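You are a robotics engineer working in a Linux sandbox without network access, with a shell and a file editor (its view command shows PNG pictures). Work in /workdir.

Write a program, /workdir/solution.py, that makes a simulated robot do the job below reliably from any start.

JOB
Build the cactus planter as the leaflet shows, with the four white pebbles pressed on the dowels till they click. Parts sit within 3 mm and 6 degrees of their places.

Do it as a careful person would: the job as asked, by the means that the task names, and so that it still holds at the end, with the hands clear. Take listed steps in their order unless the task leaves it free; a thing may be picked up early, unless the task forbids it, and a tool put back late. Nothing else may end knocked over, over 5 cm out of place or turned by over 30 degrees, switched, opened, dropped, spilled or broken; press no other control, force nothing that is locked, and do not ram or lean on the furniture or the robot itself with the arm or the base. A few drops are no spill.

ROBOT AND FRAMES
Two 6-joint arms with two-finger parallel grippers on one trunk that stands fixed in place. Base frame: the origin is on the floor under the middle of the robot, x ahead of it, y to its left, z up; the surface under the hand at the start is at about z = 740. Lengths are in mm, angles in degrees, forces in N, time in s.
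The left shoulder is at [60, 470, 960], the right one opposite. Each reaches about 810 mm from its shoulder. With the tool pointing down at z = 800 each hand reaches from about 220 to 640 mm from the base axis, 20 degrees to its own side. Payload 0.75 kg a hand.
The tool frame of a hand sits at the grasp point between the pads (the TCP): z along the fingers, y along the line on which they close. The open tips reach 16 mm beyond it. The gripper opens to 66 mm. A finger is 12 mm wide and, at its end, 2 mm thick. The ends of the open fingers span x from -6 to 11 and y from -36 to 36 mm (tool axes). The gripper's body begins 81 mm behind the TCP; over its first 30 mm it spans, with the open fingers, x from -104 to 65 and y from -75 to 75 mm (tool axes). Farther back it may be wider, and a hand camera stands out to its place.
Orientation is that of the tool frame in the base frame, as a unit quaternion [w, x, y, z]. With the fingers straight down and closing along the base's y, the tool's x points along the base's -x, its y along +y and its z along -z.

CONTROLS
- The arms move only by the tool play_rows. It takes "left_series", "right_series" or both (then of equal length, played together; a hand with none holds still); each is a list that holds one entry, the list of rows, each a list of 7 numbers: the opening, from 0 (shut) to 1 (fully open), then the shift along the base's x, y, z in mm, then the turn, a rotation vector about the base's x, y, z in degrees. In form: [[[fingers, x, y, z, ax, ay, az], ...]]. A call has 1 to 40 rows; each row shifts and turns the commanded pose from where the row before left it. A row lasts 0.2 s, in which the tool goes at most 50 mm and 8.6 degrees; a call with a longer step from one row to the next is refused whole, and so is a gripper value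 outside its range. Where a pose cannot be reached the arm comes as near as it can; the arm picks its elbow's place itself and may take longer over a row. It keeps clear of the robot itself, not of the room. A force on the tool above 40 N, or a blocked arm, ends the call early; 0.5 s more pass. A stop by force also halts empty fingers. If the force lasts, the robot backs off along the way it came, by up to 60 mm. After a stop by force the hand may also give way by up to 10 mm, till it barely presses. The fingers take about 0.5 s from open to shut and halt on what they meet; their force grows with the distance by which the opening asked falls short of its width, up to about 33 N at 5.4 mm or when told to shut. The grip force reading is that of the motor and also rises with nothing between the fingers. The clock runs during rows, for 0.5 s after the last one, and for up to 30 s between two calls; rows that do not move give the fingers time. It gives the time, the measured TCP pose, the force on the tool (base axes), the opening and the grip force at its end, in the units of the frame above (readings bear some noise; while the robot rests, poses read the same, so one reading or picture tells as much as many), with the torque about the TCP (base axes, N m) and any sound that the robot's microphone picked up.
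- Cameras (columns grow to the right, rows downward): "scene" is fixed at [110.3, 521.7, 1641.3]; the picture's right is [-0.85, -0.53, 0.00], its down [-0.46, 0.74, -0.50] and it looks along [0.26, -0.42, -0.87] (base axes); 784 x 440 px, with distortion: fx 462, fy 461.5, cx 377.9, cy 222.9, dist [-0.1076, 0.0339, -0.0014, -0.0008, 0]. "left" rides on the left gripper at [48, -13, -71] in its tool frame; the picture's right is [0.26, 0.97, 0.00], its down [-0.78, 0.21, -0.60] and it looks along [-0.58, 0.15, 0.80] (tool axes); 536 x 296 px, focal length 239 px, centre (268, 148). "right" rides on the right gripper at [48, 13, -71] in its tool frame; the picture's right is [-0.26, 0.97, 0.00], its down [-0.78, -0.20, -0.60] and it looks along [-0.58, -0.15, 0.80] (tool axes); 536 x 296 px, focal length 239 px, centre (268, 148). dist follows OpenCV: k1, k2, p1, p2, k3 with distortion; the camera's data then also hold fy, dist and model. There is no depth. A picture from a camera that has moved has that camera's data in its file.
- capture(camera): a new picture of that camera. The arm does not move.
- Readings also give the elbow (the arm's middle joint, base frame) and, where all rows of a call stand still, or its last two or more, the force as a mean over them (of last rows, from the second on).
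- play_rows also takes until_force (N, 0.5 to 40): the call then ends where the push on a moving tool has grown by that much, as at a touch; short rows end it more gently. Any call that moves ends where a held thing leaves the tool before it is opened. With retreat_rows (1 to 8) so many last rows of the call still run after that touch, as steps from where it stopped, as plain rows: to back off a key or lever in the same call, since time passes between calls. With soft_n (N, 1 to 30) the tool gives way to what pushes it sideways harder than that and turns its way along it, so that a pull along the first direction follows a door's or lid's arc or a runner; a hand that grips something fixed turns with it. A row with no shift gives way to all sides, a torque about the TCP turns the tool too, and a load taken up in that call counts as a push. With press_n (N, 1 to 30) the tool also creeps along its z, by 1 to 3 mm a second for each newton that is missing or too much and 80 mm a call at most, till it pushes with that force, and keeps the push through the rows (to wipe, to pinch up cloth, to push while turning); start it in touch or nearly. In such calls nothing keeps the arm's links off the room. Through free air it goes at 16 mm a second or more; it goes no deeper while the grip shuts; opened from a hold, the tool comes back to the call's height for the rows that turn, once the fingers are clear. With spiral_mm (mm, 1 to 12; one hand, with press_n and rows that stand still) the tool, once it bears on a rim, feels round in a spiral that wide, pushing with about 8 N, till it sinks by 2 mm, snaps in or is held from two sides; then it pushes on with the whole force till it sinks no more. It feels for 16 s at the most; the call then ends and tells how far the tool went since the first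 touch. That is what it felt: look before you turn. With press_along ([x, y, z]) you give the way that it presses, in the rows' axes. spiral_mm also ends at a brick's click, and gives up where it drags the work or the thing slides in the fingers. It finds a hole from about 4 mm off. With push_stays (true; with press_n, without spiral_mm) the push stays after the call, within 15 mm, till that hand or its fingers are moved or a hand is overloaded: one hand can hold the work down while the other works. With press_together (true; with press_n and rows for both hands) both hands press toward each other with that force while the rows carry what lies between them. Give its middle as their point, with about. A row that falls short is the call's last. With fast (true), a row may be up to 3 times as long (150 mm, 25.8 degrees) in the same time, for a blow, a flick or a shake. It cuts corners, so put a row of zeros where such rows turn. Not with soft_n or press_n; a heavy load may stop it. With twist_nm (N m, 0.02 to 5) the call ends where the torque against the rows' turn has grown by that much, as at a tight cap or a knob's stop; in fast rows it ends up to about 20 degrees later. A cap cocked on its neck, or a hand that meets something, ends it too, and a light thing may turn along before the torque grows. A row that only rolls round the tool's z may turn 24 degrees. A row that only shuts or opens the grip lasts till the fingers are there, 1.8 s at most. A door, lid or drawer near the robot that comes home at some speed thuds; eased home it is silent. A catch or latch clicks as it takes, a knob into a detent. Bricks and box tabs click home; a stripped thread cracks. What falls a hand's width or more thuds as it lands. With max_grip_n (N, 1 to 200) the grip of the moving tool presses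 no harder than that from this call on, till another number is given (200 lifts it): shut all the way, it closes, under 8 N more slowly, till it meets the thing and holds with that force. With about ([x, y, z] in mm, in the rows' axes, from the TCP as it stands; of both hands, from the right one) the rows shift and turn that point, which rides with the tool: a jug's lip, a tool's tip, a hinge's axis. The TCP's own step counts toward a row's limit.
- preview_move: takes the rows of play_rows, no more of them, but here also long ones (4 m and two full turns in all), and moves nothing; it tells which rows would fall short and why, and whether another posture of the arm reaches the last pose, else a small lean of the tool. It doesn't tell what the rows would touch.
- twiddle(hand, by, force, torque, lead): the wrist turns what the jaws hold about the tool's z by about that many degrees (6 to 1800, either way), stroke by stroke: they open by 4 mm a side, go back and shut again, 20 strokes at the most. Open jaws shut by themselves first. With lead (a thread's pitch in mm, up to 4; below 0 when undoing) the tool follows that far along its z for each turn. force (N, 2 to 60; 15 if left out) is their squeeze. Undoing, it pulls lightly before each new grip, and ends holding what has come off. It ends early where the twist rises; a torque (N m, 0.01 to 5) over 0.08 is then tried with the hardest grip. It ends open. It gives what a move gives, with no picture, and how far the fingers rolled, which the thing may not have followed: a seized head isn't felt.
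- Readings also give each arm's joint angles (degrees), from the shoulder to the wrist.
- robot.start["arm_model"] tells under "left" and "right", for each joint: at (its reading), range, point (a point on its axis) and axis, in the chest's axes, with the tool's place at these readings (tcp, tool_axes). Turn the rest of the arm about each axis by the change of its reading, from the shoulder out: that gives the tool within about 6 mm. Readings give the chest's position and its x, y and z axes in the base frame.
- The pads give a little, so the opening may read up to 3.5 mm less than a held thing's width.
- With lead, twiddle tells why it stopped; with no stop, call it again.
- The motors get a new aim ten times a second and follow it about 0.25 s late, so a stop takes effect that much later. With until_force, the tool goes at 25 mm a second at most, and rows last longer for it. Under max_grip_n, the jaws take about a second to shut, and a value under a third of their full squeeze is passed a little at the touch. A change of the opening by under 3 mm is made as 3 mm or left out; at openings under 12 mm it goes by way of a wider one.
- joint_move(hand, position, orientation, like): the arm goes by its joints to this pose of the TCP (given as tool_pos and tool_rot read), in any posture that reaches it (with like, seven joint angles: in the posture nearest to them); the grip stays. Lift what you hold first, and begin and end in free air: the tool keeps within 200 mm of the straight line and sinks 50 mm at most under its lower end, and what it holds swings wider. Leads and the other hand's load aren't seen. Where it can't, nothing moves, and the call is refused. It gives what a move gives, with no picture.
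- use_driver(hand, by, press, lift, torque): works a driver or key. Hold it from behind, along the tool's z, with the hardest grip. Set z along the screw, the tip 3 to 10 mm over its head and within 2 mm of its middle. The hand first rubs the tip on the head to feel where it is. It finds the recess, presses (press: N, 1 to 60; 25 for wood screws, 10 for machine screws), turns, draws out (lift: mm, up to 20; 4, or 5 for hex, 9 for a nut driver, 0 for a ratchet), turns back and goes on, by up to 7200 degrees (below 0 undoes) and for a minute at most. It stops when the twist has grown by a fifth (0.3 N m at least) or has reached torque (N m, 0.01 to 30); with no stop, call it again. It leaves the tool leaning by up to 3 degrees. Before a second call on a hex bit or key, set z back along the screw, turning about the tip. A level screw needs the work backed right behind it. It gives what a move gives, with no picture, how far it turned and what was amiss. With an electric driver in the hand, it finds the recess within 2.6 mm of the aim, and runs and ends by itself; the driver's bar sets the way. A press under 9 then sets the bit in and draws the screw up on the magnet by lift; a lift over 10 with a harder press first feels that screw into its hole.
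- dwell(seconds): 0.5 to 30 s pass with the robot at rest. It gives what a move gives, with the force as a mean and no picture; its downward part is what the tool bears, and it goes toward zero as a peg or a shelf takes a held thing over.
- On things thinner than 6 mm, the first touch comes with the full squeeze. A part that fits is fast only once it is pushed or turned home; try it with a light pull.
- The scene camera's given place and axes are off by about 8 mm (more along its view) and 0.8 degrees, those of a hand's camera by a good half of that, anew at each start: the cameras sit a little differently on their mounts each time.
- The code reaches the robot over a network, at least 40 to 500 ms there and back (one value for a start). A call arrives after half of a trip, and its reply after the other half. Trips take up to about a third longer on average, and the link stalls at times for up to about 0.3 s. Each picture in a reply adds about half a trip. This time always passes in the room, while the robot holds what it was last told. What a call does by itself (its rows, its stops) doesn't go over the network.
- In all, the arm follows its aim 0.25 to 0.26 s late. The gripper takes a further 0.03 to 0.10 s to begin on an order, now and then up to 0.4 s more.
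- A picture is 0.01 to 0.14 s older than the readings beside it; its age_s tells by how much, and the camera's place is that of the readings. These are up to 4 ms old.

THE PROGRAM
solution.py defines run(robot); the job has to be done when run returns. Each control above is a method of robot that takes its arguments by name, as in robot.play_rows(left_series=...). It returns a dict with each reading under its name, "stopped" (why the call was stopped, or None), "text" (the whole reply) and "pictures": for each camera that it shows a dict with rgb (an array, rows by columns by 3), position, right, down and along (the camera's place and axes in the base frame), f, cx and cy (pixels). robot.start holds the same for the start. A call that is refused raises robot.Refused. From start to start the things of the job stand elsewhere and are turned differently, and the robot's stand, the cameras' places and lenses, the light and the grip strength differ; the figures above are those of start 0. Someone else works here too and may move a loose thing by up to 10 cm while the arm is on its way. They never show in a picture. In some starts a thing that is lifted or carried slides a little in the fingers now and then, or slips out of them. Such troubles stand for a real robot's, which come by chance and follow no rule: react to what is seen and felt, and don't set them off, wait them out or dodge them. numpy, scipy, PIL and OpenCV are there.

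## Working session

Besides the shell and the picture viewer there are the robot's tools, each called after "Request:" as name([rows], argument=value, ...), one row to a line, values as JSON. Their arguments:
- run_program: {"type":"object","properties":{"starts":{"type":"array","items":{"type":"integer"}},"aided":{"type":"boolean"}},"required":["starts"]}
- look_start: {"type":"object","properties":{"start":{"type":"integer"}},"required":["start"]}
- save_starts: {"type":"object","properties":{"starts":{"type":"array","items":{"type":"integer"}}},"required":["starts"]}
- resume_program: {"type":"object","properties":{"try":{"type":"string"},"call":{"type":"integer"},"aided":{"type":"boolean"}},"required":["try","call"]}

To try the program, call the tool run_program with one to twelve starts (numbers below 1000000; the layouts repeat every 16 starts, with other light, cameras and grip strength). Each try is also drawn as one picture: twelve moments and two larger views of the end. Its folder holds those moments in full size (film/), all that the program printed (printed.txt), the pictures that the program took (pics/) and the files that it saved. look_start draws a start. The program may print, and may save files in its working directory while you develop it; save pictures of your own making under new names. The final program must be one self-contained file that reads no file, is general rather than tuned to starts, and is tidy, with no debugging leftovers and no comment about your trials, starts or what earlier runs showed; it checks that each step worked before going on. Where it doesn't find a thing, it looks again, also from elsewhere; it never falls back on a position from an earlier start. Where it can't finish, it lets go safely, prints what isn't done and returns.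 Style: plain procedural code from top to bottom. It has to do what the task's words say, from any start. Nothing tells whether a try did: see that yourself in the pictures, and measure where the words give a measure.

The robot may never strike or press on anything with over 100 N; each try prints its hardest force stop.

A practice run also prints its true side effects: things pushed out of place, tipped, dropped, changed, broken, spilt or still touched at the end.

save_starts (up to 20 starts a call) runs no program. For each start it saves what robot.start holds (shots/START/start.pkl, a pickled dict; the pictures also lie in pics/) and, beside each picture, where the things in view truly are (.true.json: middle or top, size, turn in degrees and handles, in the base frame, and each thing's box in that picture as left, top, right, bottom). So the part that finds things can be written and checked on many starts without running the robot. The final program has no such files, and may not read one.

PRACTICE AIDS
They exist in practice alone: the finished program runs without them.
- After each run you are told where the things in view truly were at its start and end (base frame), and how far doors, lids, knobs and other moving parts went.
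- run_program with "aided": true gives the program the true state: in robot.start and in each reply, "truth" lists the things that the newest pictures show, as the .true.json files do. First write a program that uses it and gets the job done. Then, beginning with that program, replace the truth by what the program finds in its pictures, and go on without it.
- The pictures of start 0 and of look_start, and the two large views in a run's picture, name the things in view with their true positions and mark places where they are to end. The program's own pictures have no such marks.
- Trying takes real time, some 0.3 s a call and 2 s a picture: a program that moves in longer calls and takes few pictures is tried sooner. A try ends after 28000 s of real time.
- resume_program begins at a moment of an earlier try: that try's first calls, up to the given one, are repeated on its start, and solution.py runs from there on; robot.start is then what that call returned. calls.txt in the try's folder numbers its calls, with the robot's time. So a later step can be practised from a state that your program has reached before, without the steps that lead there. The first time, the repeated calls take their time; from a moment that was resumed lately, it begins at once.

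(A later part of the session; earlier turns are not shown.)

```bash
cd /workdir; wc -l src/*; cat src/p1*.py src/p2*.py src/p3*.py
```

```text
   143 src/p1_geometry.py
   128 src/p2_shapes.py
   178 src/p3_motion.py
   364 src/p4_vision.py
   302 src/p5_find.py
   349 src/p6_plan.py
   231 src/p7_look.py
   330 src/p8_handle.py
   136 src/p9_job.py
  2161 total
"""Builds the cactus planter: slats over the dowels, pebbles, gravel bed, cacti.

The hand cameras first survey the table. These pictures calibrate both arms and show
where the parts lie. Each part is then looked at from nearby, taken, put in its place
and checked. Lengths are in mm, angles in radians, poses are 4 x 4 matrices.
"""
from copy import copy
from types import SimpleNamespace

import cv2
import numpy as np
from scipy.spatial import ConvexHull
from scipy.spatial.transform import Rotation

cv2.setNumThreads(1)

DEG = np.pi / 180
TABLE = 740.0
HANDS = ("left", "right")
SIDE = {"left": -1, "right": 1}
UP = np.array([0.0, 0.0, 1.0])


def say(*words): #dev
    with open("dev.txt", "a") as f: print(*[np.round(w, 2) if isinstance(w, (float, np.ndarray, list)) else w for w in words], file=f) #dev
class Trouble(Exception):
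    """A step did not work out."""


# ---------------------------------------------------------------- poses

def turn(axis, angle):
    """The pose that turns about x, y or z (axis 0, 1 or 2); angle may be an array."""
    angle = np.asarray(angle, float)
    out = np.tile(np.eye(4), angle.shape + (1, 1))
    i, j = (axis + 1) % 3, (axis + 2) % 3
    out[..., i, i] = out[..., j, j] = np.cos(angle)
    out[..., j, i] = np.sin(angle)
    out[..., i, j] = -np.sin(angle)
    return out


def shift(x=0.0, y=0.0, z=0.0):
    out = np.eye(4)
    out[:3, 3] = x, y, z
    return out


def nudge(step):
    """The pose given by a rotation vector and a shift."""
    out = shift(*step[3:])
    out[:3, :3] = cv2.Rodrigues(np.array(step[:3], float))[0]
    return out


def pose_from(axes, place):
    out = shift(*place)
    out[:3, :3] = Rotation.from_matrix(axes).as_matrix()
    return out


def step_of(pose):
    """The inverse of nudge."""
    return np.r_[Rotation.from_matrix(pose[:3, :3]).as_rotvec(), pose[:3, 3]]


def inverse(pose):
    return np.linalg.inv(pose)


def apply(pose, points):
    return np.asarray(points, float) @ pose[:3, :3].T + pose[:3, 3]


def length(vectors):
    return np.linalg.norm(vectors, axis=-1)


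def yaw_of(pose):
    return np.arctan2(pose[1, 0], pose[0, 0])


def lean_of(pose):
    """The angle between the pose's z axis and the vertical."""
    return np.arccos(np.clip(pose[2, 2], -1, 1))


def flat_pose(x, y, z, yaw):
    return shift(x, y, z) @ turn(2, yaw)


# ---------------------------------------------------------------- the arms

ELBOW_AHEAD = 59.55
WRIST_TO_TCP = 199.7
TOOL_DOWN = turn(1, np.pi)
JOINT_LOW = np.array([-170, -100, 17, -150, 12, -168]) * DEG
JOINT_HIGH = np.array([170, 68.5, 160, 150, 120, 168]) * DEG
PAD_X = 3.0
TIP_Z = 16.0
FULL_OPENING = 66.0


def stated_build(hand):
    """An arm's geometry as its readings assume it; mount is the camera's pose in the tool frame."""
    side = SIDE[hand]
    axes = np.array([[-0.2564 * side, 0.9666, 0.0], [-0.7757, -0.2060 * side, -0.5967],
                     [-0.5768, -0.1528 * side, 0.8025]])
    return SimpleNamespace(side=side, shoulder=shift(60, -470 * side, 960), upper=300.0, fore=300.0,
                           offsets=np.zeros(6), mount=pose_from(axes.T, (48.15, 12.85 * side, -71.15)))


def arm_links(build, joints):
    """The frames after each of the six joints."""
    angles = np.moveaxis(joints + build.offsets, -1, 0)
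    links = [build.shoulder @ turn(2, build.side * angles[0])]
    links.append(links[-1] @ turn(1, angles[1]))
    links.append(links[-1] @ shift(ELBOW_AHEAD, 0, build.upper) @ turn(1, angles[2] - np.pi / 2))
    links.append(links[-1] @ shift(build.fore) @ turn(0, build.side * angles[3]))
    links.append(links[-1] @ turn(1, angles[4]))
    links.append(links[-1] @ turn(0, build.side * angles[5]))
    return links


def tool_at(build, joints):
    return arm_links(build, joints)[-1] @ shift(WRIST_TO_TCP) @ turn(1, np.pi / 2)


def joints_for(build, tool):
    """Joint readings for one or many tool poses; a pose out of reach gives a straight arm."""
    tool = inverse(build.shoulder) @ tool
    wrist = tool[..., :3, 3] - WRIST_TO_TCP * tool[..., :3, 2]
    heading = np.arctan2(wrist[..., 1], wrist[..., 0])
    rise = np.arctan2(wrist[..., 2], length(wrist[..., :2]))
    span, upper, fore = length(wrist), np.hypot(ELBOW_AHEAD, build.upper), build.fore
    over = np.arccos(np.clip((upper**2 + span**2 - fore**2) / (2 * upper * span), -1, 1))
    under = np.arccos(np.clip((fore**2 + span**2 - upper**2) / (2 * fore * span), -1, 1))
    lift = np.arctan2(build.upper, ELBOW_AHEAD) - rise - over
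    rest = turn(1, rise - under) @ turn(2, -heading) @ tool @ turn(1, -np.pi / 2)
    return np.stack([build.side * heading, lift, np.pi / 2 + under - rise - lift,
                     build.side * np.arctan2(rest[..., 1, 0], -rest[..., 2, 0]),
                     np.arccos(np.clip(rest[..., 0, 0], -1, 1)),
                     build.side * np.arctan2(rest[..., 0, 1], rest[..., 0, 2])], -1) - build.offsets


# ---------------------------------------------------------------- shapes

PLATE = 17.0
SLAT = 13.0
DOWEL_TOP = 67.0
DOWELS = np.array([[83.0, 38.0], [83.0, -38.0], [-83.0, 38.0], [-83.0, -38.0]])
BED = (140.0, 50.0, 52.0)
HOLE_PITCH = 46.0
STEM = 16.5
PEBBLE = 20.0


def solid(corners, colour, rounding=0.0):
    """A convex piece: its face planes, and points along its edges with the faces that meet there."""
    corners = np.array(corners, float)
    hull = ConvexHull(corners)
    normals = hull.equations[:, :3]
    points, ways, faces = [], [], []
    for i, triangle in enumerate(hull.simplices):
        for k, j in enumerate(hull.neighbors[i]):
            if j > i and normals[i] @ normals[j] < 0.99999:
                start, end = corners[np.delete(triangle, k)]
                count = int(np.ceil(length(end - start) / 4))
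                points += [start + (end - start) * (n + 0.5) / count for n in range(count)]
                ways += [(end - start) / count] * count
                faces += [normals[[i, j]]] * count
    centre = (corners.max(0) + corners.min(0)) / 2
    return SimpleNamespace(colour=colour, corners=corners[hull.vertices], centre=centre, rounding=rounding,
                           radius=length(corners - centre).max(),
                           planes=np.unique(hull.equations.round(5), axis=0),
                           points=np.array(points), ways=np.array(ways), faces=np.array(faces))


def circle(count):
    angles = np.arange(count) * 2 * np.pi / count
    return np.c_[np.cos(angles), np.sin(angles), np.zeros(count)]


def block(size, colour, at=(0, 0, 0), rounding=0.6):
    signs = np.array([[x, y, z] for x in (-1, 1) for y in (-1, 1) for z in (-1, 1)])
    return solid(signs * np.array(size) / 2 + at, colour, rounding)


def turned(profile, colour, at=(0, 0, 0), section=circle(16)):
    """A piece as from a lathe, given by pairs of height and radius."""
    return solid(np.vstack([section * radius + height * UP for height, radius in profile]) + at, colour)


def hole(x, y, z, radius=4.6):
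    """The rim of a hole in a level face."""
    rim = circle(16) * radius
    return SimpleNamespace(colour="hole", corners=rim + [x, y, z], centre=np.array([x, y, z], float),
                           radius=radius, rounding=0.0, planes=None, points=rim + [x, y, z],
                           ways=np.cross(UP, rim) * np.pi / 8, faces=np.tile([UP, -UP], (16, 1, 1)))


def slat_shape(size, colour):
    return [block((size, 22, SLAT), colour, rounding=1.2)] + [
        hole(end * (size / 2 - 12), 0, face * SLAT / 2) for end in (-1, 1) for face in (-1, 1)]


def stone(size, lumps, profile, colour):
    """A lumpy oval piece; lumps are the first and the third harmonic of its girth, in per cent."""
    girth = 1 + np.c_[circle(24)[:, :2], np.tile(circle(8)[:, :2], (3, 1))] @ lumps / 100
    return turned(np.array(profile) * [size[2] / 2, 1], colour, section=circle(24) * girth[:, None] * size / 2)


def pebble_shape():
    profile = [(-1, 0.71), (-0.85, 0.84), (-0.6, 0.94), (-0.2, 1), (0.2, 1), (0.6, 0.95), (0.85, 0.85), (1, 0.74)]
    return [stone((24.7, 22.9, PEBBLE), (0, 0, 0, 3.6), profile, "white"), hole(0, 0, -PEBBLE / 2, 4.4)]


def cactus_shape(size, lumps, colour, flower=None):
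    profile = [(-1, 0.75), (-0.9, 0.85), (-0.7, 0.94), (-0.4, 0.99), (0, 1), (0.4, 0.94), (0.7, 0.79), (0.9, 0.57), (1, 0.34)]
    pieces = [stone(size, lumps, profile, colour),
              turned([(-STEM, 3.4), (1 - STEM, 3.95), (0, 3.95)], "wood", at=-UP * size[2] / 2)]
    if flower:
        pieces.append(turned([(0, 2.6), (4.5, 7)], flower, at=UP * size[2] / 2))
    return pieces


SHAPES = {
    "slat board": [block((260, 240, 8), "blue")],
    "cactus board": [block((230, 210, 8), "blue"), block((200, 30, 18), "rail", at=(0, 74.5, 13))],
    "base": [block((196, 106, PLATE - 2.6), "orange", at=(0, 0, 1.3))] + [
        turned([(PLATE, 4), (DOWEL_TOP - 1.5, 4), (DOWEL_TOP, 3)], "wood", at=(x, y, -PLATE / 2), section=circle(12))
        for x, y in DOWELS],
    "long slat": slat_shape(190, "dark"),
    "short slat": slat_shape(100, "red"),
    "pebble": pebble_shape(),
    "bed": [block(BED, "grey")] + [hole(n * HOLE_PITCH, 0, BED[2] / 2) for n in (-1, 0, 1)],
    "round cactus": cactus_shape((31.8, 28.7, 29.5), (-2.3, -1.4, -1.6, -3.1), "lime", "pink"),
    "tall cactus": cactus_shape((24.9, 20.6, 54), (1.8, 1.8, 2.9, -0.4), "green"),
    "flat cactus": cactus_shape((33.6, 17.6, 40.5), (3.1, 1.2, 2.1, -1.4), "teal", "yellow"),
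}
CORNERS = {kind: np.vstack([piece.corners for piece in pieces]) for kind, pieces in SHAPES.items()}


def finger_shape(side):
    """One finger of the shut gripper, from rows of z and the spans in x and y there."""
    rows = [(15.5, (-1.5, 7.5), (0, 2.6)), (-17, (-11, 15), (2.2, 15.5)), (-36, (-20, 19.5), (5.5, 22.5)),
            (-48, (-24, 27), (6, 28)), (-85, (-20, 20), (5, 25))]
    return [solid([[x, side * y, z] for z, xs, ys in pair for x in xs for y in ys], "black")
            for pair in zip(rows, rows[1:])]


COLOURS = sorted({piece.colour for pieces in SHAPES.values() for piece in pieces})
FINGERS = {side: finger_shape(side) for side in (-1, 1)}


def hit_distances(piece, pose, eye, rays, swell=0.0):
    """How many ray lengths from the eye each ray enters the piece; infinite where it misses."""
    out = np.full(len(rays), np.inf)
    towards = apply(pose, piece.centre) - eye
    along = rays @ towards
    near = towards @ towards - along**2 / (rays**2).sum(1) < (piece.radius + 2 * abs(swell)) ** 2
    if piece.planes is None or not near.any():
        return out
    normals = piece.planes[:, :3] @ pose[:3, :3].T
    gaps = normals @ (eye - pose[:3, 3]) + piece.planes[:, 3] - swell
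    rates = rays[near] @ normals.T + 1e-9
    crossings = -gaps / rates
    enter = np.where(rates < 0, crossings, -np.inf).max(1)
    leave = np.where(rates > 0, crossings, np.inf).min(1)
    out[near] = np.where((enter < leave) & (leave > 0), enter, np.inf)
    return out


# ---------------------------------------------------------------- moving

FRICTION = np.array([0.3, 0.85, 0.45, 0.12, 0.12, 0.3]) * DEG
STICKY = np.array([0, 1, 0, 0, 0, 1])  # joints that are left leaning on their friction after a move
NIMBLE = [1, 3, 4, 5]  # joints that make the fine steps
NOD = np.array([0, 0.5, 0, 0, 0, 0]) * DEG
STIFFNESS = np.array([43, 265, 227, 10, 37, 10]) * 1000.0  # N mm a radian
PARKED = np.array([-18, -14, 107, 0, 87, -18]) * DEG


def new_arm(hand):
    """joints are as read, aim is what the motors were last told, lead the part of it that overcomes friction."""
    return SimpleNamespace(hand=hand, stated=stated_build(hand), true=stated_build(hand), joints=None, aim=None,
                           lead=np.zeros(6), order=FULL_OPENING, opening=FULL_OPENING, load=0.0, held=None)


def tool_of(arm):
    return tool_at(arm.true, arm.joints)


def listen(world, reply):
    world.clicks += any(word in str(reply.get("heard")) for word in ("snap", "click"))
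    if "heard" in reply: say("HEARD", reply["heard"]) #dev
    return reply


def note(world, reply):
    world.time = reply["time"]
    for hand, arm in world.arms.items():
        axes = Rotation.from_quat(np.roll(reply[hand + "_tool_rot"], -1)).as_matrix()
        arm.joints = joints_for(arm.stated, pose_from(axes, reply[hand + "_tool_pos"]))
        arm.opening = reply[hand + "_gripper_width"]
        arm.load = reply[hand + "_ft_force"][2]
    return listen(world, reply)


def aim_for(joints):
    """The aim at which these joints rest in the middle of their friction, against gravity."""
    sag = np.zeros(np.shape(joints))
    sag[..., 1] = -0.65 - 1.25 * np.sin(joints[..., 1])
    sag[..., 2] = -0.57
    sag[..., 3] = 0.45 * np.sin(joints[..., 3])
    sag[..., 4] = -0.3 * np.sin(joints[..., 1] + joints[..., 2] + joints[..., 4])
    return joints + sag * DEG


def play(world, arm, aims):
    """Sends the motors through these aims, one a row."""
    rows = []
    for aim in aims:
        before, after = tool_at(arm.stated, np.array([arm.aim, aim]))
        move = after[:3, 3] - before[:3, 3]
        spin = step_of(after @ inverse(before))[:3] / DEG
        parts = int(max(length(move) / 49, length(spin) / 8.4)) + 1
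        rows += [np.r_[arm.order / FULL_OPENING, move / parts, spin / parts].tolist()] * parts
        arm.aim = aim
    for first in range(0, len(rows), 40):
        stopped = note(world, world.robot.play_rows(**{arm.hand + "_series": [rows[first:first + 40]]}))["stopped"]
        if stopped:
            anchor(world, arm, arm.joints)
        if arm.held and arm.opening < 3:
            stopped = "the held thing left the tool"
        if stopped:
            raise Trouble(f"the {arm.hand} arm stopped: {stopped}")


def anchor(world, arm, joints):
    """Goes to these joints by an absolute move, after which the aim is known exactly."""
    arm.aim, arm.lead = aim_for(joints), np.zeros(6)
    tool = tool_at(arm.stated, arm.aim)
    note(world, world.robot.joint_move(
        hand=arm.hand, position=tool[:3, 3].tolist(),
        orientation=np.roll(Rotation.from_matrix(tool[:3, :3]).as_quat(), 1).tolist(),
        like=np.insert(arm.aim / DEG, 2, 0).tolist()))


def densely(waypoints, count=12):
    return np.vstack([waypoints[0]] + [np.linspace(a, b, count + 1)[1:] for a, b in zip(waypoints, waypoints[1:])])


def glide(world, arm, waypoints, pace=36.0):
    """Goes through joint waypoints at pace mm a row, pushing each joint through its friction."""
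    path = densely([arm.joints, *waypoints])
    tools = tool_at(arm.stated, path)
    shifts = length(np.diff(tools[:, :3, 3], axis=0))
    turns = length(np.diff(tools[:, :3, :3], axis=0).reshape(-1, 9)) / np.sqrt(2)
    effort = np.r_[0, np.cumsum(np.maximum(shifts, turns / DEG * 4.7) / pace + 1e-9)]
    count = int(effort[-1]) + 3
    speeds = np.minimum(2.5, np.minimum(np.arange(count) + 1, count - np.arange(count)))
    marks = np.r_[0, np.cumsum(speeds)] / speeds.sum() * effort[-1]
    stops = np.column_stack([np.interp(marks, effort, angles) for angles in path.T])
    push = np.tanh(np.diff(stops, axis=0) / speeds[:, None] * speeds.sum() / FRICTION * 3) * FRICTION
    aims = aim_for(stops[1:]) + push
    arm.lead = push[-1] * STICKY
    play(world, arm, [*aims, aims[-1], aim_for(stops[-1]) + arm.lead])


def between(start, end, share):
    """The pose this share of the straight way from start to end."""
    pose = nudge(np.r_[step_of(end @ inverse(start))[:3] * share, 0, 0, 0]) @ start
    pose[:3, 3] = start[:3, 3] + share * (end[:3, 3] - start[:3, 3])
    return pose


def line(arm, start, end):
    """Joint waypoints on the straight way between two tool poses."""
    step = step_of(inverse(start) @ end)
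    shares = np.linspace(0, 1, int(max(length(step[3:]) / 12, length(step[:3]) / (4 * DEG))) + 2)[1:]
    tools = np.array([between(start, end, share) for share in shares])
    return np.clip(joints_for(arm.true, tools), JOINT_LOW - DEG, JOINT_HIGH + DEG)


def slide(world, arm, tool, pace=10.0):
    glide(world, arm, line(arm, tool_of(arm), tool), pace)


def twists(frame, origin):
    """How turns about and shifts along a frame's axes move a body, as seen at the origin."""
    axes = frame[:3, :3]
    return np.block([[axes, np.zeros((3, 3))], [np.cross(axes.T, origin - frame[:3, 3]).T, axes]])


def joint_twists(build, joints, origin):
    return np.column_stack([twists(link, origin)[:, axis] * (1 if axis == 1 else build.side)
                            for link, axis in zip(arm_links(build, joints), (2, 1, 1, 0, 1, 0))])


def miss(arm, tool, point):
    """The turn and the shift, of a point of the tool frame, that are lacking to the wanted tool pose."""
    now = tool_of(arm)
    return np.r_[step_of(tool @ inverse(now))[:3], apply(tool, point) - apply(now, point)]


def fine_step(arm, point, wanted):
    """The change of the nimble joints that turns and shifts a point of the tool frame so; the tool may lean for it."""
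    weights = np.array([25, 25, 100, 1, 1, 1])
    moves = joint_twists(arm.true, arm.joints, apply(tool_of(arm), point))[:, NIMBLE]
    step = np.zeros(6)
    step[NIMBLE] = np.linalg.lstsq(moves * weights[:, None], wanted * weights, rcond=None)[0]
    return step


def inch(world, arm, tool, point, rows=1):
    """A fine step, never upward, that brings a point of the tool frame nearer to its place.

    The motors ignore very small changes, so the step begins with a nod that stays within the shoulder's friction."""
    wanted = miss(arm, tool, point) * [0.5, 0.5, 0.6, 0.5, 0.5, 1]
    wanted[5] = min(wanted[5], 0)
    step = fine_step(arm, point, wanted)
    lead = arm.lead.copy()
    lead[1] = max(lead[1], 0.75 * FRICTION[1])
    if abs(step[5]) > 0.2 * DEG:
        lead[5] = 0.75 * FRICTION[5] * np.sign(step[5])
    aims = arm.aim + lead - arm.lead + np.outer(np.arange(1, rows + 1) / rows, step)
    arm.lead = lead
    play(world, arm, [aims[0] - NOD, *aims, aims[-1]])


def wiggle(world, arm, point, radius):
    """Leads a point of the tool frame round in a level spiral and back, twisting the tool a little."""
    shares = np.arange(1, 25) / 24
    angles = shares * 7 * np.pi
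    steps = [fine_step(arm, point, np.r_[0, 0, 0.2 * DEG * np.sin(0.6 * angle), np.cos(angle), np.sin(angle), 0])
             * radius * np.sqrt(share) for share, angle in zip(shares, angles)]
    play(world, arm, [*(arm.aim + steps), arm.aim, arm.aim])


def push(world, arm, point, force):
    """Presses a point of the tool frame straight down, by aiming each joint as far on as that force bends it."""
    bend = -force * joint_twists(arm.true, arm.joints, apply(tool_of(arm), point))[5] / STIFFNESS
    play(world, arm, arm.aim + np.outer([0.25, 0.5, 0.75, 1, 1], bend))


def set_opening(world, arm, opening):
    arm.order = min(opening, FULL_OPENING)
    play(world, arm, [arm.aim] * 2)
```

```bash
cd /workdir; cat src/p6*.py
```

```text
# ---------------------------------------------------------------- room for the hand

def box_points(xs, ys, zs):
    """Points on the front and the sides of a box in the tool frame."""
    front = [[x, y, zs[0]] for x in np.linspace(*xs) for y in np.linspace(*ys)]
    return np.array(front + [[x, y, z] for x, y, _ in front for z in zs[1:] if x in xs[:2] or y in ys[:2]])


BODY_POINTS = np.vstack([box_points((-104, 65, 9), (-75, 75, 8), (-81, -111)),
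                         box_points((30, 70, 3), (-36, 36, 4), (-66,)),
                         box_points((-55, 55, 3), (-55, 55, 3), (-150, -200, -240))])
FINGER_POINTS = np.vstack([piece.points[::2] for piece in FINGERS[1]] + [FINGERS[1][0].corners])


def finger_points(opening):
    one = FINGER_POINTS + [0, opening / 2, 0]
    return np.vstack([one, one * [1, -1, 1]])


def height_map(world, without=()):
    """The height of the table and of all that lies on it."""
    grid = grid_of(WHOLE_TABLE, TABLE).astype(float)
    heights = np.broadcast_to(world.clutter, grid.shape[:2]).astype(np.float32)
    for thing in world.things:
        if any(thing is other for other in without):
            continue
        pose = pose_of(thing)
        near = length(grid[..., :2] - pose[:2, 3]) < length(CORNERS[thing.kind]).max() + CELL
        eye = pose[:3, 3] + 1e5 * UP
        for piece in SHAPES[thing.kind]:
            tops = eye[2] + hit_distances(piece, pose, eye, grid[near] - eye, 0.01) * (TABLE - eye[2])
            heights[near] = np.maximum(heights[near], tops)
    return heights


def widened(heights, cells):
    return cv2.dilate(heights, cv2.getStructuringElement(cv2.MORPH_ELLIPSE, (2 * cells + 1,) * 2))


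def headroom(heights, tools, points):
    """For each tool pose, the least height of these tool points over the map."""
    places = points @ np.swapaxes(tools[:, :3, :3], 1, 2) + tools[:, None, :3, 3]
    return (places[..., 2] - height_at(heights, places)).min(1)


def crowding(maps, tools, width):
    """A cost for how close the hand comes to the surroundings while it holds or frees a thing this wide."""
    around, everything = maps
    fingers = np.vstack([finger_points(width), finger_points(min(width + 2 * SPARE, FULL_OPENING))])
    body = headroom(widened(everything, 3), tools, BODY_POINTS)
    cost = np.where(body > 3, 2 * ramp(body, 18, 3), np.inf)
    for cells, penalty in ((3, 0.7), (2, 1.5), (1, 4), (0, np.inf)):
        cost[headroom(widened(around, cells), tools, fingers) < 1] += penalty
    return cost


def strain(arm, tools):
    """A cost for how near to its limits the arm comes at these tool poses; infinite where it cannot go."""
    joints = joints_for(arm.true, tools)
    margins = np.minimum(joints - JOINT_LOW, JOINT_HIGH - joints)
    cost = ramp(margins, np.array([30, 7, 48, 110, 25, 30]) * DEG, 0) ** 2 @ [1.5, 1.5, 4, 1.5, 1.5, 1.5]
    crammed = length(tools[..., :2, 3] - 100 * tools[..., :2, 2] - arm.true.shoulder[:2, 3])
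    lowest = tools[..., 2, 3] + (tools[..., 2, :3] @ box_points((-104, 65, 2), (-75, 75, 2), (-81,)).T).min(-1)
    return np.where((margins.min(-1) > 0) & (crammed > 160) & (lowest > TABLE), cost + 3 * ramp(crammed, 240, 160), np.inf)


def strains(arm, holds, poses):
    """The strain with each of the holds on a thing at each of the poses."""
    batches = np.array_split(holds, len(holds) * len(poses) // 20000 + 1)
    return np.vstack([strain(arm, poses @ batch[:, None]) for batch in batches])


# ---------------------------------------------------------------- grasps

SPARE = 8.0
TILTS = np.arange(-56, 57, 7) * DEG
MOST_ROLL = 12 * DEG


def pinches(thing):
    """Where the thing may be pinched: point and closing line in its own frame, width, depth of the tips, cost."""
    kind, up = thing.kind, pose_of(thing)[2, :3]
    if kind.endswith("slat"):
        spots = (0, -22, 22, -44, 44) if kind == "long slat" else (0, -15, 15)
        return [((x, 0, 0), (0, 1, 0), 22, 3.5 + 8 * max(abs(up[1]) - 0.1, 0), abs(x) / 18) for x in spots]
    if kind == "bed":
        return [((x, 0, BED[2] / 2 - 4), (0, 1, 0), BED[1], 6.5, abs(x) / 10) for x in (0, -15, 15)]
    if kind == "base":
        return [((x, y, 30), way, 8, 15, 0) for x, y in thing.handles for way in circle(24)[:12]]
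    ways = circle(24)[:12] if abs(up[2]) > 0.93 else [np.cross(up, UP) / length(up[:2])] + [UP] * (kind == "pebble")
    slant = 5 if kind == "flat cactus" else 0.7 if kind in CACTI else 0
    spans = [np.sort(SHAPES[kind][0].corners @ way)[[0, -1]] for way in ways]
    return [(way * span.mean(), way, np.ptp(span), 10 if kind in CACTI else 7.5, slant * abs(way[0]) ** 1.5)
            for way, span in zip(ways, spans)]


def grasps(world, thing, maps):
    """Poses of the tool that pinches the thing; holds are the same in the frame of the thing once it is gripped."""
    pose = pose_of(thing)
    ground = widened(maps[0], 1)
    parts = []
    for point, way, width, depth, cost in pinches(thing):
        centre, closing = apply(pose, point), pose[:3, :3] @ way
        across = shift(*centre) @ turn(2, np.arctan2(closing[1], closing[0]) - np.pi / 2)
        roll = np.arcsin(closing[2])
        rolled = across @ turn(0, np.clip(roll, -MOST_ROLL, MOST_ROLL) * (abs(roll) > 9 * DEG))
        gripped = rolled @ turn(0, -roll) @ inverse(across) @ pose
        tools = np.concatenate([rolled @ turn(2, flip) @ turn(1, TILTS) for flip in (0, np.pi)])
        tools = tools @ TOOL_DOWN @ shift(-PAD_X, 0, -2)
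        fingers = finger_points(min(width + 2 * SPARE, FULL_OPENING))
        tips = (fingers @ tools[:, 2, :3].T).min(0) + tools[:, 2, 3]
        rise = np.maximum(np.maximum(centre[2] - depth - tips, 2.5 - headroom(ground, tools, fingers)), 0)
        tools[:, 2, 3] += rise
        shallow = ramp(centre[2] - tips - rise, min(depth, 7), 0.3 * depth)
        tilts = np.tile(TILTS, 2) + 25 * DEG * (thing.kind in CACTI)
        costs = np.where(shallow < 1, cost + 3 * shallow + (tilts / (30 * DEG)) ** 2, np.inf)
        parts.append((tools, inverse(gripped) @ tools, np.tile(point, (len(tools), 1)), np.full(len(tools), width), costs))
    tools, holds, points, widths, costs = map(np.concatenate, zip(*parts))
    return SimpleNamespace(tools=tools, holds=holds, points=points, widths=widths,
                           costs=costs + crowding(maps, tools, widths.max()))


def best_ending(arm, around, holds, costs, width, goals, goal_costs):
    """The least cost of bringing a thing, held in one of these ways, to a goal; with that hold's and goal's number."""
    totals = costs[:, None] + goal_costs + strains(arm, holds, goals)
    best = (np.inf, 0, 0)
    for some in np.array_split(np.argsort(totals.ravel()), totals.size // 150 + 1)[:300]:
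        i, j = np.divmod(some, len(goals))
        if totals[i[0], j[0]] >= best[0]:
            break
        full = totals[i, j] + crowding((around, around), goals[j] @ holds[i], width)
        best = min(best, (full.min(), i[full.argmin()], j[full.argmin()]))
    return best


def best_way(world, thing, goals, goal_costs):
    """The cheapest way to take the thing and bring it to one of the goal poses; its cost may be infinite."""
    maps = height_map(world, [thing]), height_map(world)
    options = grasps(world, thing, maps)
    way = SimpleNamespace(thing=thing, cost=np.inf)
    for arm in world.arms.values():
        detour = length(joints_for(arm.true, options.tools) - arm.joints)
        costs = options.costs + strain(arm, options.tools) + 0.1 * detour
        usable = np.flatnonzero(np.isfinite(costs))
        if len(usable):
            cost, i, j = best_ending(arm, maps[0], options.holds[usable], costs[usable], options.widths.max(), goals, goal_costs)
            if cost < way.cost:
                i = usable[i]
                way = SimpleNamespace(thing=thing, cost=cost, arm=arm, tool=options.tools[i], hold=options.holds[i],
                                      point=options.points[i], width=options.widths[i], goal=goals[j])
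    return way


# ---------------------------------------------------------------- where the parts belong

def seat(stage, kind, x, y, z, yaw=0.0):
    """thing is the part that sits here; it is done once it has clicked or been seen to sit right."""
    return SimpleNamespace(stage=stage, kind=kind, pose=flat_pose(x, y, z + PLATE / 2, yaw), thing=None, done=False, tries=0)


def leaflet():
    """The seats of all parts in the frame of the base, whose x points to the robot's right."""
    x, y = DOWELS[0]
    seats = [seat(0, "long slat", 0, side * y, 0.5 * SLAT) for side in (-1, 1)]
    seats += [seat(1, "short slat", side * x, 0, 1.5 * SLAT, np.pi / 2) for side in (-1, 1)]
    seats += [seat(2, "long slat", 0, side * y, 2.5 * SLAT) for side in (-1, 1)]
    seats += [seat(3, "pebble", *dowel, 3 * SLAT + PEBBLE / 2 + 1) for dowel in DOWELS]
    seats += [seat(4, "bed", 0, 0, BED[2] / 2)]
    for place, kind in enumerate(("round cactus", "tall cactus", "flat cactus")):
        seats.append(seat(5, kind, (place - 1) * HOLE_PITCH, 0, BED[2] + 1 - SHAPES[kind][0].corners[:, 2].min()))
    return seats


def likenesses(kind):
    """The turns after which a thing looks the same, or nearly so at a cost."""
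    if kind.endswith("slat"):
        return np.array([turn(2, yaw) @ turn(0, roll) for yaw in (0, np.pi) for roll in (0, np.pi)]), np.zeros(4)
    if kind in ("bed", "base", "flat cactus"):
        return turn(2, [0, np.pi]), np.zeros(2)
    yaws = np.arange(24) * 15 * DEG
    return turn(2, yaws), (kind != "pebble") * 3.0 * (abs(np.sin(yaws)) > 0.01)


def goals_at(kind, poses):
    turns, costs = likenesses(kind)
    return np.concatenate([pose @ turns for pose in poses]), np.tile(costs, len(poses))


# ---------------------------------------------------------------- where to build and where to put things aside

FRONT_EDGE = 300.0
RUB_RADIUS = 97.0  # how far from its middle the base rubs on the table
GRIP_LEVER = 27.0  # the twist that a gripped dowel bears, divided by the force that slides the base


def tilt_needed(arm, points, ways=None):
    """A cost for how far the tool must tilt, along these level ways or else outward, to reach the points."""
    out = points[..., :2] - arm.true.shoulder[:2, 3]
    ways = out / length(out)[..., None] if ways is None else ways[..., :2]
    ways = ways * np.sign((ways * out).sum(-1))[..., None]
    cost = np.full(out.shape[:-1], 12.0)
    for tilt in np.arange(48, -1, -6):
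        spare = 590 - tilt**2 / 100 - length(out - WRIST_TO_TCP * np.sin(tilt * DEG) * ways)
        cost = np.where(spare > 0, np.minimum(cost, (tilt / 28) ** 2 + ramp(spare, 40, 0)), cost)
    return cost


def site_costs(world, sites):
    """For each pose of the base, how hard it is to bring all loose parts there."""
    total = np.zeros(len(sites))
    for thing in loose_parts(world):
        seats = [seat for seat in world.seats if seat.kind == thing.kind]
        poses = np.array([sites @ seat.pose for seat in seats])
        ways = None if thing.kind == "pebble" else poses[..., :3, 0]
        costs = []
        for arm in world.arms.values():
            place = tilt_needed(arm, poses[..., :3, 3], ways)
            pick = tilt_needed(arm, thing.pose[:3, 3], thing.pose[:3, 0] if thing.kind.endswith("slat") else None)
            costs.append(place + 3 * (pick > 5))
        total += np.min(costs, 0).mean(0)
    return total


def loose_parts(world):
    return [thing for thing in world.things if thing.holder is None and thing.kind in KIT and thing.kind != "base"]


def spins_to(start, ends):
    return (np.arctan2(ends[:, 1, 0], ends[:, 0, 0]) - yaw_of(start) + np.pi) % (2 * np.pi) - np.pi


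def handles(start, ends):
    """By which dowels the base can be slid to each end without pivoting in the grip: ends by dowels."""
    spins, moves = spins_to(start, ends), ends[:, :2, 3] - start[:2, 3]
    speeds = np.hypot(length(moves), RUB_RADIUS * spins) + 1e-6
    out = np.ones((len(ends), len(DOWELS)), bool)
    for share in (0.25, 0.75):
        xs, ys = np.moveaxis(turn(2, yaw_of(start) + share * spins)[:, :2, :2] @ DOWELS.T, 1, 0)
        levers = (RUB_RADIUS**2 * spins[:, None] - xs * moves[:, 1:] + ys * moves[:, :1]) / speeds[:, None]
        out &= abs(levers) < GRIP_LEVER
    return out


def swept(start, ends, points, margin):
    """Which points the base comes within margin of on its straight way to each end: ends by points."""
    out = np.zeros((len(ends), len(points)), bool)
    for share in np.linspace(0.1, 1, 10):
        yaws = (yaw_of(start) + share * spins_to(start, ends))[:, None]
        away = points[None, :, :2] - (start[:2, 3] + share * (ends[:, :2, 3] - start[:2, 3]))[:, None]
        along = abs(away[..., 0] * np.cos(yaws) + away[..., 1] * np.sin(yaws)) - 98
        across = abs(away[..., 1] * np.cos(yaws) - away[..., 0] * np.sin(yaws)) - 53
        out |= np.hypot(np.maximum(along, 0), np.maximum(across, 0)) < margin * min(1, 0.2 + 1.6 * share)
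    return out


def in_the_way(world, thing, sites):
    pose = pose_of(thing)
    points = apply(pose, SHAPES[thing.kind][0].points[::4 if thing.kind in BOARDS else 8])
    points = points[length(points[:, :2] - world.base.pose[:2, 3]) < 400]
    return swept(world.base.pose, sites, points, 8 if thing.kind in BOARDS else 18).any(1)


def ranked_sites(world):
    """Poses to which the base might be dragged, the best first, with their costs."""
    start = world.base.pose
    sites = np.array([start] + [flat_pose(x, y, start[2, 3], yaw_of(start) + spin * DEG) for x in range(350, 540, 15)
                                for y in range(-150, 151, 15) for spin in range(-60, 61, 10)])
    sites = sites[handles(start, sites).any(1)]
    moved, turned = length(sites[:, :2, 3] - start[:2, 3]), length(sites[:, :2, 0] - start[:2, 0])
    costs = site_costs(world, sites) + 1.5 * (moved > 0) + moved / 150 + 2 * turned
    corners = CORNERS["base"] @ np.swapaxes(sites[:, :3, :3], 1, 2) + sites[:, None, :3, 3]
    costs[1:][((corners[1:, :, 0] < FRONT_EDGE) | (height_at(world.clutter, corners[1:]) > TABLE)).any(1)] = np.inf
    for thing in world.things:
        if thing is not world.base and thing.holder is None:
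            rows = np.flatnonzero(costs[1:] < costs[0]) + 1
            toll = np.inf if thing.kind in (*BOARDS, "bed") else 5 if thing.kind in CACTI else 2
            costs[rows[in_the_way(world, thing, sites[rows])]] += toll
    order = np.argsort(costs)
    order = order[costs[order] <= costs[0]]
    return sites[order], costs[order]


def proper(thing):
    """Whether a loose part lies the way up in which it is to be fitted."""
    return pose_of(thing)[2, 2] > 0.85 or thing.kind.endswith("slat") and abs(pose_of(thing)[2, 2]) > 0.7


def ways_to_rest(thing):
    """Turns in which the thing may be let go of, so that it settles as needed, with their costs."""
    now = pose_from(pose_of(thing)[:3, :3], np.zeros(3))
    if thing.kind == "pebble":
        tilts, costs = ((0, 20, 90), (0, 2, 12)) if now[2, 2] > -0.7 else ((90, 112), (0, 2))
        return turn(0, np.array(tilts) * DEG), np.array(costs)
    if thing.kind in CACTI:
        return np.array([now, turn(0, np.pi / 2), np.eye(4)]), np.array([4 * proper(thing), 2, 3])
    return np.array([np.eye(4), turn(0, 35 * DEG)]), np.array([0, 4])


def free_places(world, thing, site, rest):
    """Random poses, with costs, in which the thing lies turned so on free, level ground, clear of the base's way to the site."""
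    poses = turn(2, world.dice.uniform(0, 2 * np.pi, 2000)) @ rest
    poses[:, :2, 3] = world.dice.uniform((FRONT_EDGE, -450), (620, 450), (len(poses), 2))
    heights = height_map(world, [thing])
    ground = height_at(heights, poses[:, :3, 3])
    poses[:, 2, 3] = ground - (CORNERS[thing.kind] @ rest[2, :3]).min()
    points = np.vstack([piece.points for piece in SHAPES[thing.kind]])
    points = points[::len(points) // 50] @ np.swapaxes(poses[:, :3, :3], 1, 2) + poses[:, None, :3, 3]
    free = (ground < TABLE + 10) & (points[..., 0].min(1) > FRONT_EDGE)
    free &= (height_at(widened(heights, 4), points).max(1) < ground + 2) & (height_at(heights, points).min(1) > ground - 2)
    free[free] = ~swept(world.base.pose, site[None], points[free].reshape(-1, 3), 28).reshape(-1, points.shape[1]).any(1)
    if not free.any():
        raise Trouble(f"there is no room to put the {thing.kind} down")
    costs = 1.5 * (height_at(widened(heights, 9), points).max(1) > ground + 2)
    costs += length(poses[:, :3, 3] - pose_of(thing)[:3, 3]) / 300
    costs += 2 * (1 + poses[:, 0, 2]) * (abs(rest[2, 2]) < 0.6)  # it is best stood up if its foot points away
    return poses[free], costs[free]


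def onward_costs(world, thing, site, poses):
    """The cost of taking the part to a seat at the site from each of these poses, which differ in place and yaw alone."""
    saved = snapshot(world)
    others = loose_parts(world) if site is not world.base.pose else []
    world.base.pose, thing.pose, thing.holder = site, poses[0], None
    ground = np.full((1, 1), apply(poses[0], CORNERS[thing.kind])[:, 2].min())
    options, heights = grasps(world, thing, (ground, ground)), height_map(world, [thing, *others])
    restore(world, saved)
    goals, goal_costs = goals_at(thing.kind, [site @ seat.pose for seat in world.seats if seat.kind == thing.kind and not seat.thing])
    out = 30 + length(poses[:, :3, 3] - site[:3, 3]) / 30
    for arm in world.arms.values():
        totals = goal_costs + strains(arm, options.holds, goals)
        costs = options.costs + totals.min(1) + crowding((heights, heights), goals[totals.argmin(1)] @ options.holds, options.widths.max())
        usable = np.isfinite(costs)
        if usable.any():
            out = np.minimum(out, (costs[usable, None] + strains(arm, options.holds[usable], poses)).min(0))
    return out


def stopovers(world, thing, site):
    """Goals at which the part can be put down so that it can go on from there to a seat at the site; with costs."""
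    goals, costs = [], []
    for rest, rest_cost in zip(*ways_to_rest(thing)):
        poses, place_costs = free_places(world, thing, site, rest)
        onward = onward_costs(world, thing, site, poses if thing.kind in CACTI else poses @ inverse(rest))
        for likeness in [np.eye(4)] if thing.kind in STONES else likenesses(thing.kind)[0]:
            goals.append(poses @ likeness)
            costs.append(rest_cost + place_costs + onward)
    return np.concatenate(goals), np.concatenate(costs)
```

```bash
cd /workdir; cat src/p9*.py; cat t10.py; cat tail_dev.py; cat build.sh
```

```text
# ---------------------------------------------------------------- the job

PATIENCE = 6000.0  # seconds after which no further step is begun


def drag(world, way):
    """Slides the base over the table by the dowel in the hand, and looks where it has got to."""
    arm, base = way.arm, world.base
    hold = inverse(base.pose) @ tool_of(arm)
    tools = np.array([raised(between(base.pose, way.goal, share), -1.5) @ hold for share in np.linspace(0, 1, 13)[1:]])
    glide(world, arm, np.clip(joints_for(arm.true, tools), JOINT_LOW, JOINT_HIGH), 8)
    base.pose = way.goal
    let_go(world, arm)
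    find_base(world, look_around(world, base.pose[:3, 3]), around(base.pose[:3, 3], 150))
    say("dragged", step_of(inverse(way.goal) @ base.pose) / ([DEG] * 3 + [1] * 3)) #dev


def can_drag(world, site):
    world.base.handles = DOWELS[handles(world.base.pose, site[None])[0]]
    return np.isfinite(best_way(world, world.base, site[None], np.zeros(1)).cost)


def bring_base(world):
    """Drags the base to where the arms reach all of its seats, after clearing its way."""
    for _ in range(8):
        sites, costs = ranked_sites(world)
        site = next((site for site in sites[costs < costs[-1] - 1][:30] if can_drag(world, site)), None)
        if site is None:
            break
        blocking = [thing for thing in loose_parts(world) if in_the_way(world, thing, site[None])[0]]
        say("site", site[:2, 3], yaw_of(site) / DEG, costs[0], "stay", costs[-1], str([thing.kind for thing in blocking])) #dev
        if blocking:
            move_part(world, study(world, blocking[0]), site)
        else:
            drag(world, grip(world, world.base, (site[None], np.zeros(1))))
    if world.base.pose[1, 0] > 0:
        world.base.pose = world.base.pose @ turn(2, np.pi)


def fill(world, seats):
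    """Takes the handiest loose part one step on toward one of these seats."""
    options = []
    for thing in loose_parts(world):
        own = [seat for seat in seats if seat.kind == thing.kind]
        if own:
            goals = goals_at(thing.kind, [world.base.pose @ seat.pose for seat in own])
            lying = thing.kind in CACTI and not proper(thing)  # it needs the room that the others would take
            options.append((min(best_way(world, thing, *goals).cost, 30) - 100 * lying, thing, goals, own))
    if not options:
        raise Trouble(f"a {seats[0].kind} is not to be seen")
    _, thing, goals, own = min(options, key=lambda option: option[0])
    if thing.kind in (*STONES, "bed"):
        thing = study(world, thing)
    if best_way(world, thing, *goals).cost > 20 or thing.kind == "pebble" and not proper(thing):
        move_part(world, thing, world.base.pose)
        return
    way = take(world, thing, goals)
    fit_in(world, way.arm, min(own, key=lambda seat: length((world.base.pose @ seat.pose - way.goal)[:3, 3])), way.goal)
    if way.arm.held:
        set_aside(world, way.arm)


def park(world):
    """Empties both hands and takes them out of the way."""
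    for arm in world.arms.values():
        if arm.held and (arm.held is world.base or arm.opening < 3):
            if arm.held is not world.base:
                forget(world, arm.held)
            let_go(world, arm)
        if arm.held:
            rise(world, arm, 30)
            set_aside(world, arm)
    for arm in sorted(world.arms.values(), key=lambda arm: -length(arm.joints - PARKED)):
        glide(world, arm, route(world, arm, PARKED))
        set_opening(world, arm, FULL_OPENING)


def open_seats(world):
    return [seat for seat in world.seats if seat.thing is None or not seat.done and seat.tries < TRIES]


def build(world):
    """Goes on with the leaflet's steps in their order; last, the cacti and then the bed are set straight."""
    while open_seats(world) and world.time < PATIENCE:
        world.robot.keep(world) #dev
        seats = open_seats(world)
        empty = [seat for seat in seats if seat.thing is None]
        unclicked = [seat for seat in seats if seat.thing and seat.kind == "pebble"]
        if unclicked:
            press_home(world, unclicked[0])
        elif empty:
            fill(world, [seat for seat in empty if seat.stage == empty[0].stage])
        else:
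            straighten(world, seats[-1])


def step_back(world):
    """Empties the hands and leaves them well clear, with a camera on the planter."""
    try:
        park(world)
        if world.base:
            arm, point = world.arms["right"], world.base.pose[:3, 3]
            travel_to(world, arm, raised(vantage(world, arm, turn(2, np.arange(0, 120, 20) * DEG) @ TOOL_DOWN, point)[0], 120))
    except (Trouble, world.robot.Refused) as trouble:
        print(f"Letting go, since {trouble}.")
        for arm in world.arms.values():
            world.robot.play_rows(**{arm.hand + "_series": [[[1, 0, 0, 0, 0, 0, 0]] * 3 + [[1, 0, 0, 20, 0, 0, 0]] * 4]})


def run(robot):
    world = new_world(robot)
    wake(world)
    for _ in range(15):
        try:
            park(world)
            survey(world)
            if not open_seats(world):
                break
            if not riders(world, world.base):
                bring_base(world)
            build(world)
        except (Trouble, robot.Refused) as trouble:
            print(f"Looking again, since {trouble}.")
            say("TROUBLE", robot.n, str(trouble)) #dev
        if world.time > PATIENCE:
            break
    step_back(world)
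    for seat in world.seats:
        if seat.thing is None:
            print(f"Not done: a {seat.kind} is not in its place.")
        elif not seat.done:
            print("Not done: a pebble was not heard to click." if seat.kind == "pebble" else f"Not done: the {seat.kind} sits askew.")
    if all(seat.thing and seat.done for seat in world.seats):
        print("The planter is built.")
from dev import *
import planter; planter.say=lambda *a:0
def state(run,n):
    w=pickle.load(open(f'runs/{run}/state_{n}.pkl','rb'))
    for s in w.seats: s.done=s.fast; s.tries=0
    return w
if __name__=='__main__':
  for run,n,kind in (('025_start66',321,'short slat'),('025_start66',426,'short slat'),('025_start69',302,'short slat'),('025_start69',376,'short slat'),('025_start64',64,'tall cactus'),('025_start64',764,'tall cactus'),('025_start69',175,'round cactus'),('025_start69',813,'round cactus'),('025_start66',1138,'flat cactus')):
    try: w=state(run,n)
    except FileNotFoundError: print(run,n,sorted(int(p.split('_')[-1][:-4]) for p in glob.glob(f'runs/{run}/state_*'))); continue
    for t in loose_parts(w):
        if t.kind!=kind: continue
        t0=time.process_time(); d=best_way(w,t,*goals_at(kind,[w.base.pose@s.pose for s in w.seats if s.kind==kind and not s.thing])).cost
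        G=stopovers(w,t,w.base.pose); t1=time.process_time(); way=best_way(w,t,*G)
        print(run,n,kind,t.pose[:3,3].round(),'direct %.1f'%d,'relay %.1f'%way.cost,len(G[0]),(G[1]<25).sum(),*([way.arm.hand,way.goal[:3,3].round(),'lean %.0f'%(lean_of(way.goal)/DEG)] if np.isfinite(way.cost) else []),'%.1f+%.1fs'%(t1-t0,time.process_time()-t1))


def run(robot, run=run):
    import sys, pickle, os, time, traceback; sys.path.insert(0, '/workdir'); import devlog, json
    np.set_printoptions(precision=2, suppress=True, linewidth=200)
    robot = devlog.Log(robot, globals())
    opts = json.load(open('opts.json' if os.path.exists('opts.json') else '/workdir/v/opts.json')); json.dump(opts, open('opts.json', 'w'))
    globals().update(opts.get('set', {}))
    if 'stages' in opts: globals()['open_seats'] = lambda world, f=open_seats: [s for s in f(world) if s.stage in opts['stages']]
    try: run(robot)
    except Exception:
        say(traceback.format_exc()); print(traceback.format_exc()[-400:])
    print('cpu %.0f' % time.process_time())
#!/bin/bash
# build.sh -> planter.py ; build.sh final -> solution.py without #dev lines ; build.sh TAIL.py -> solution.py = planter.py + tail
cd /workdir
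cat src/p[0-9]*.py > planter.py
if [ "$1" = final ]; then grep -v '#dev$' planter.py > solution.py
elif [ -n "$1" ]; then cat planter.py "$1" > solution.py; fi
```

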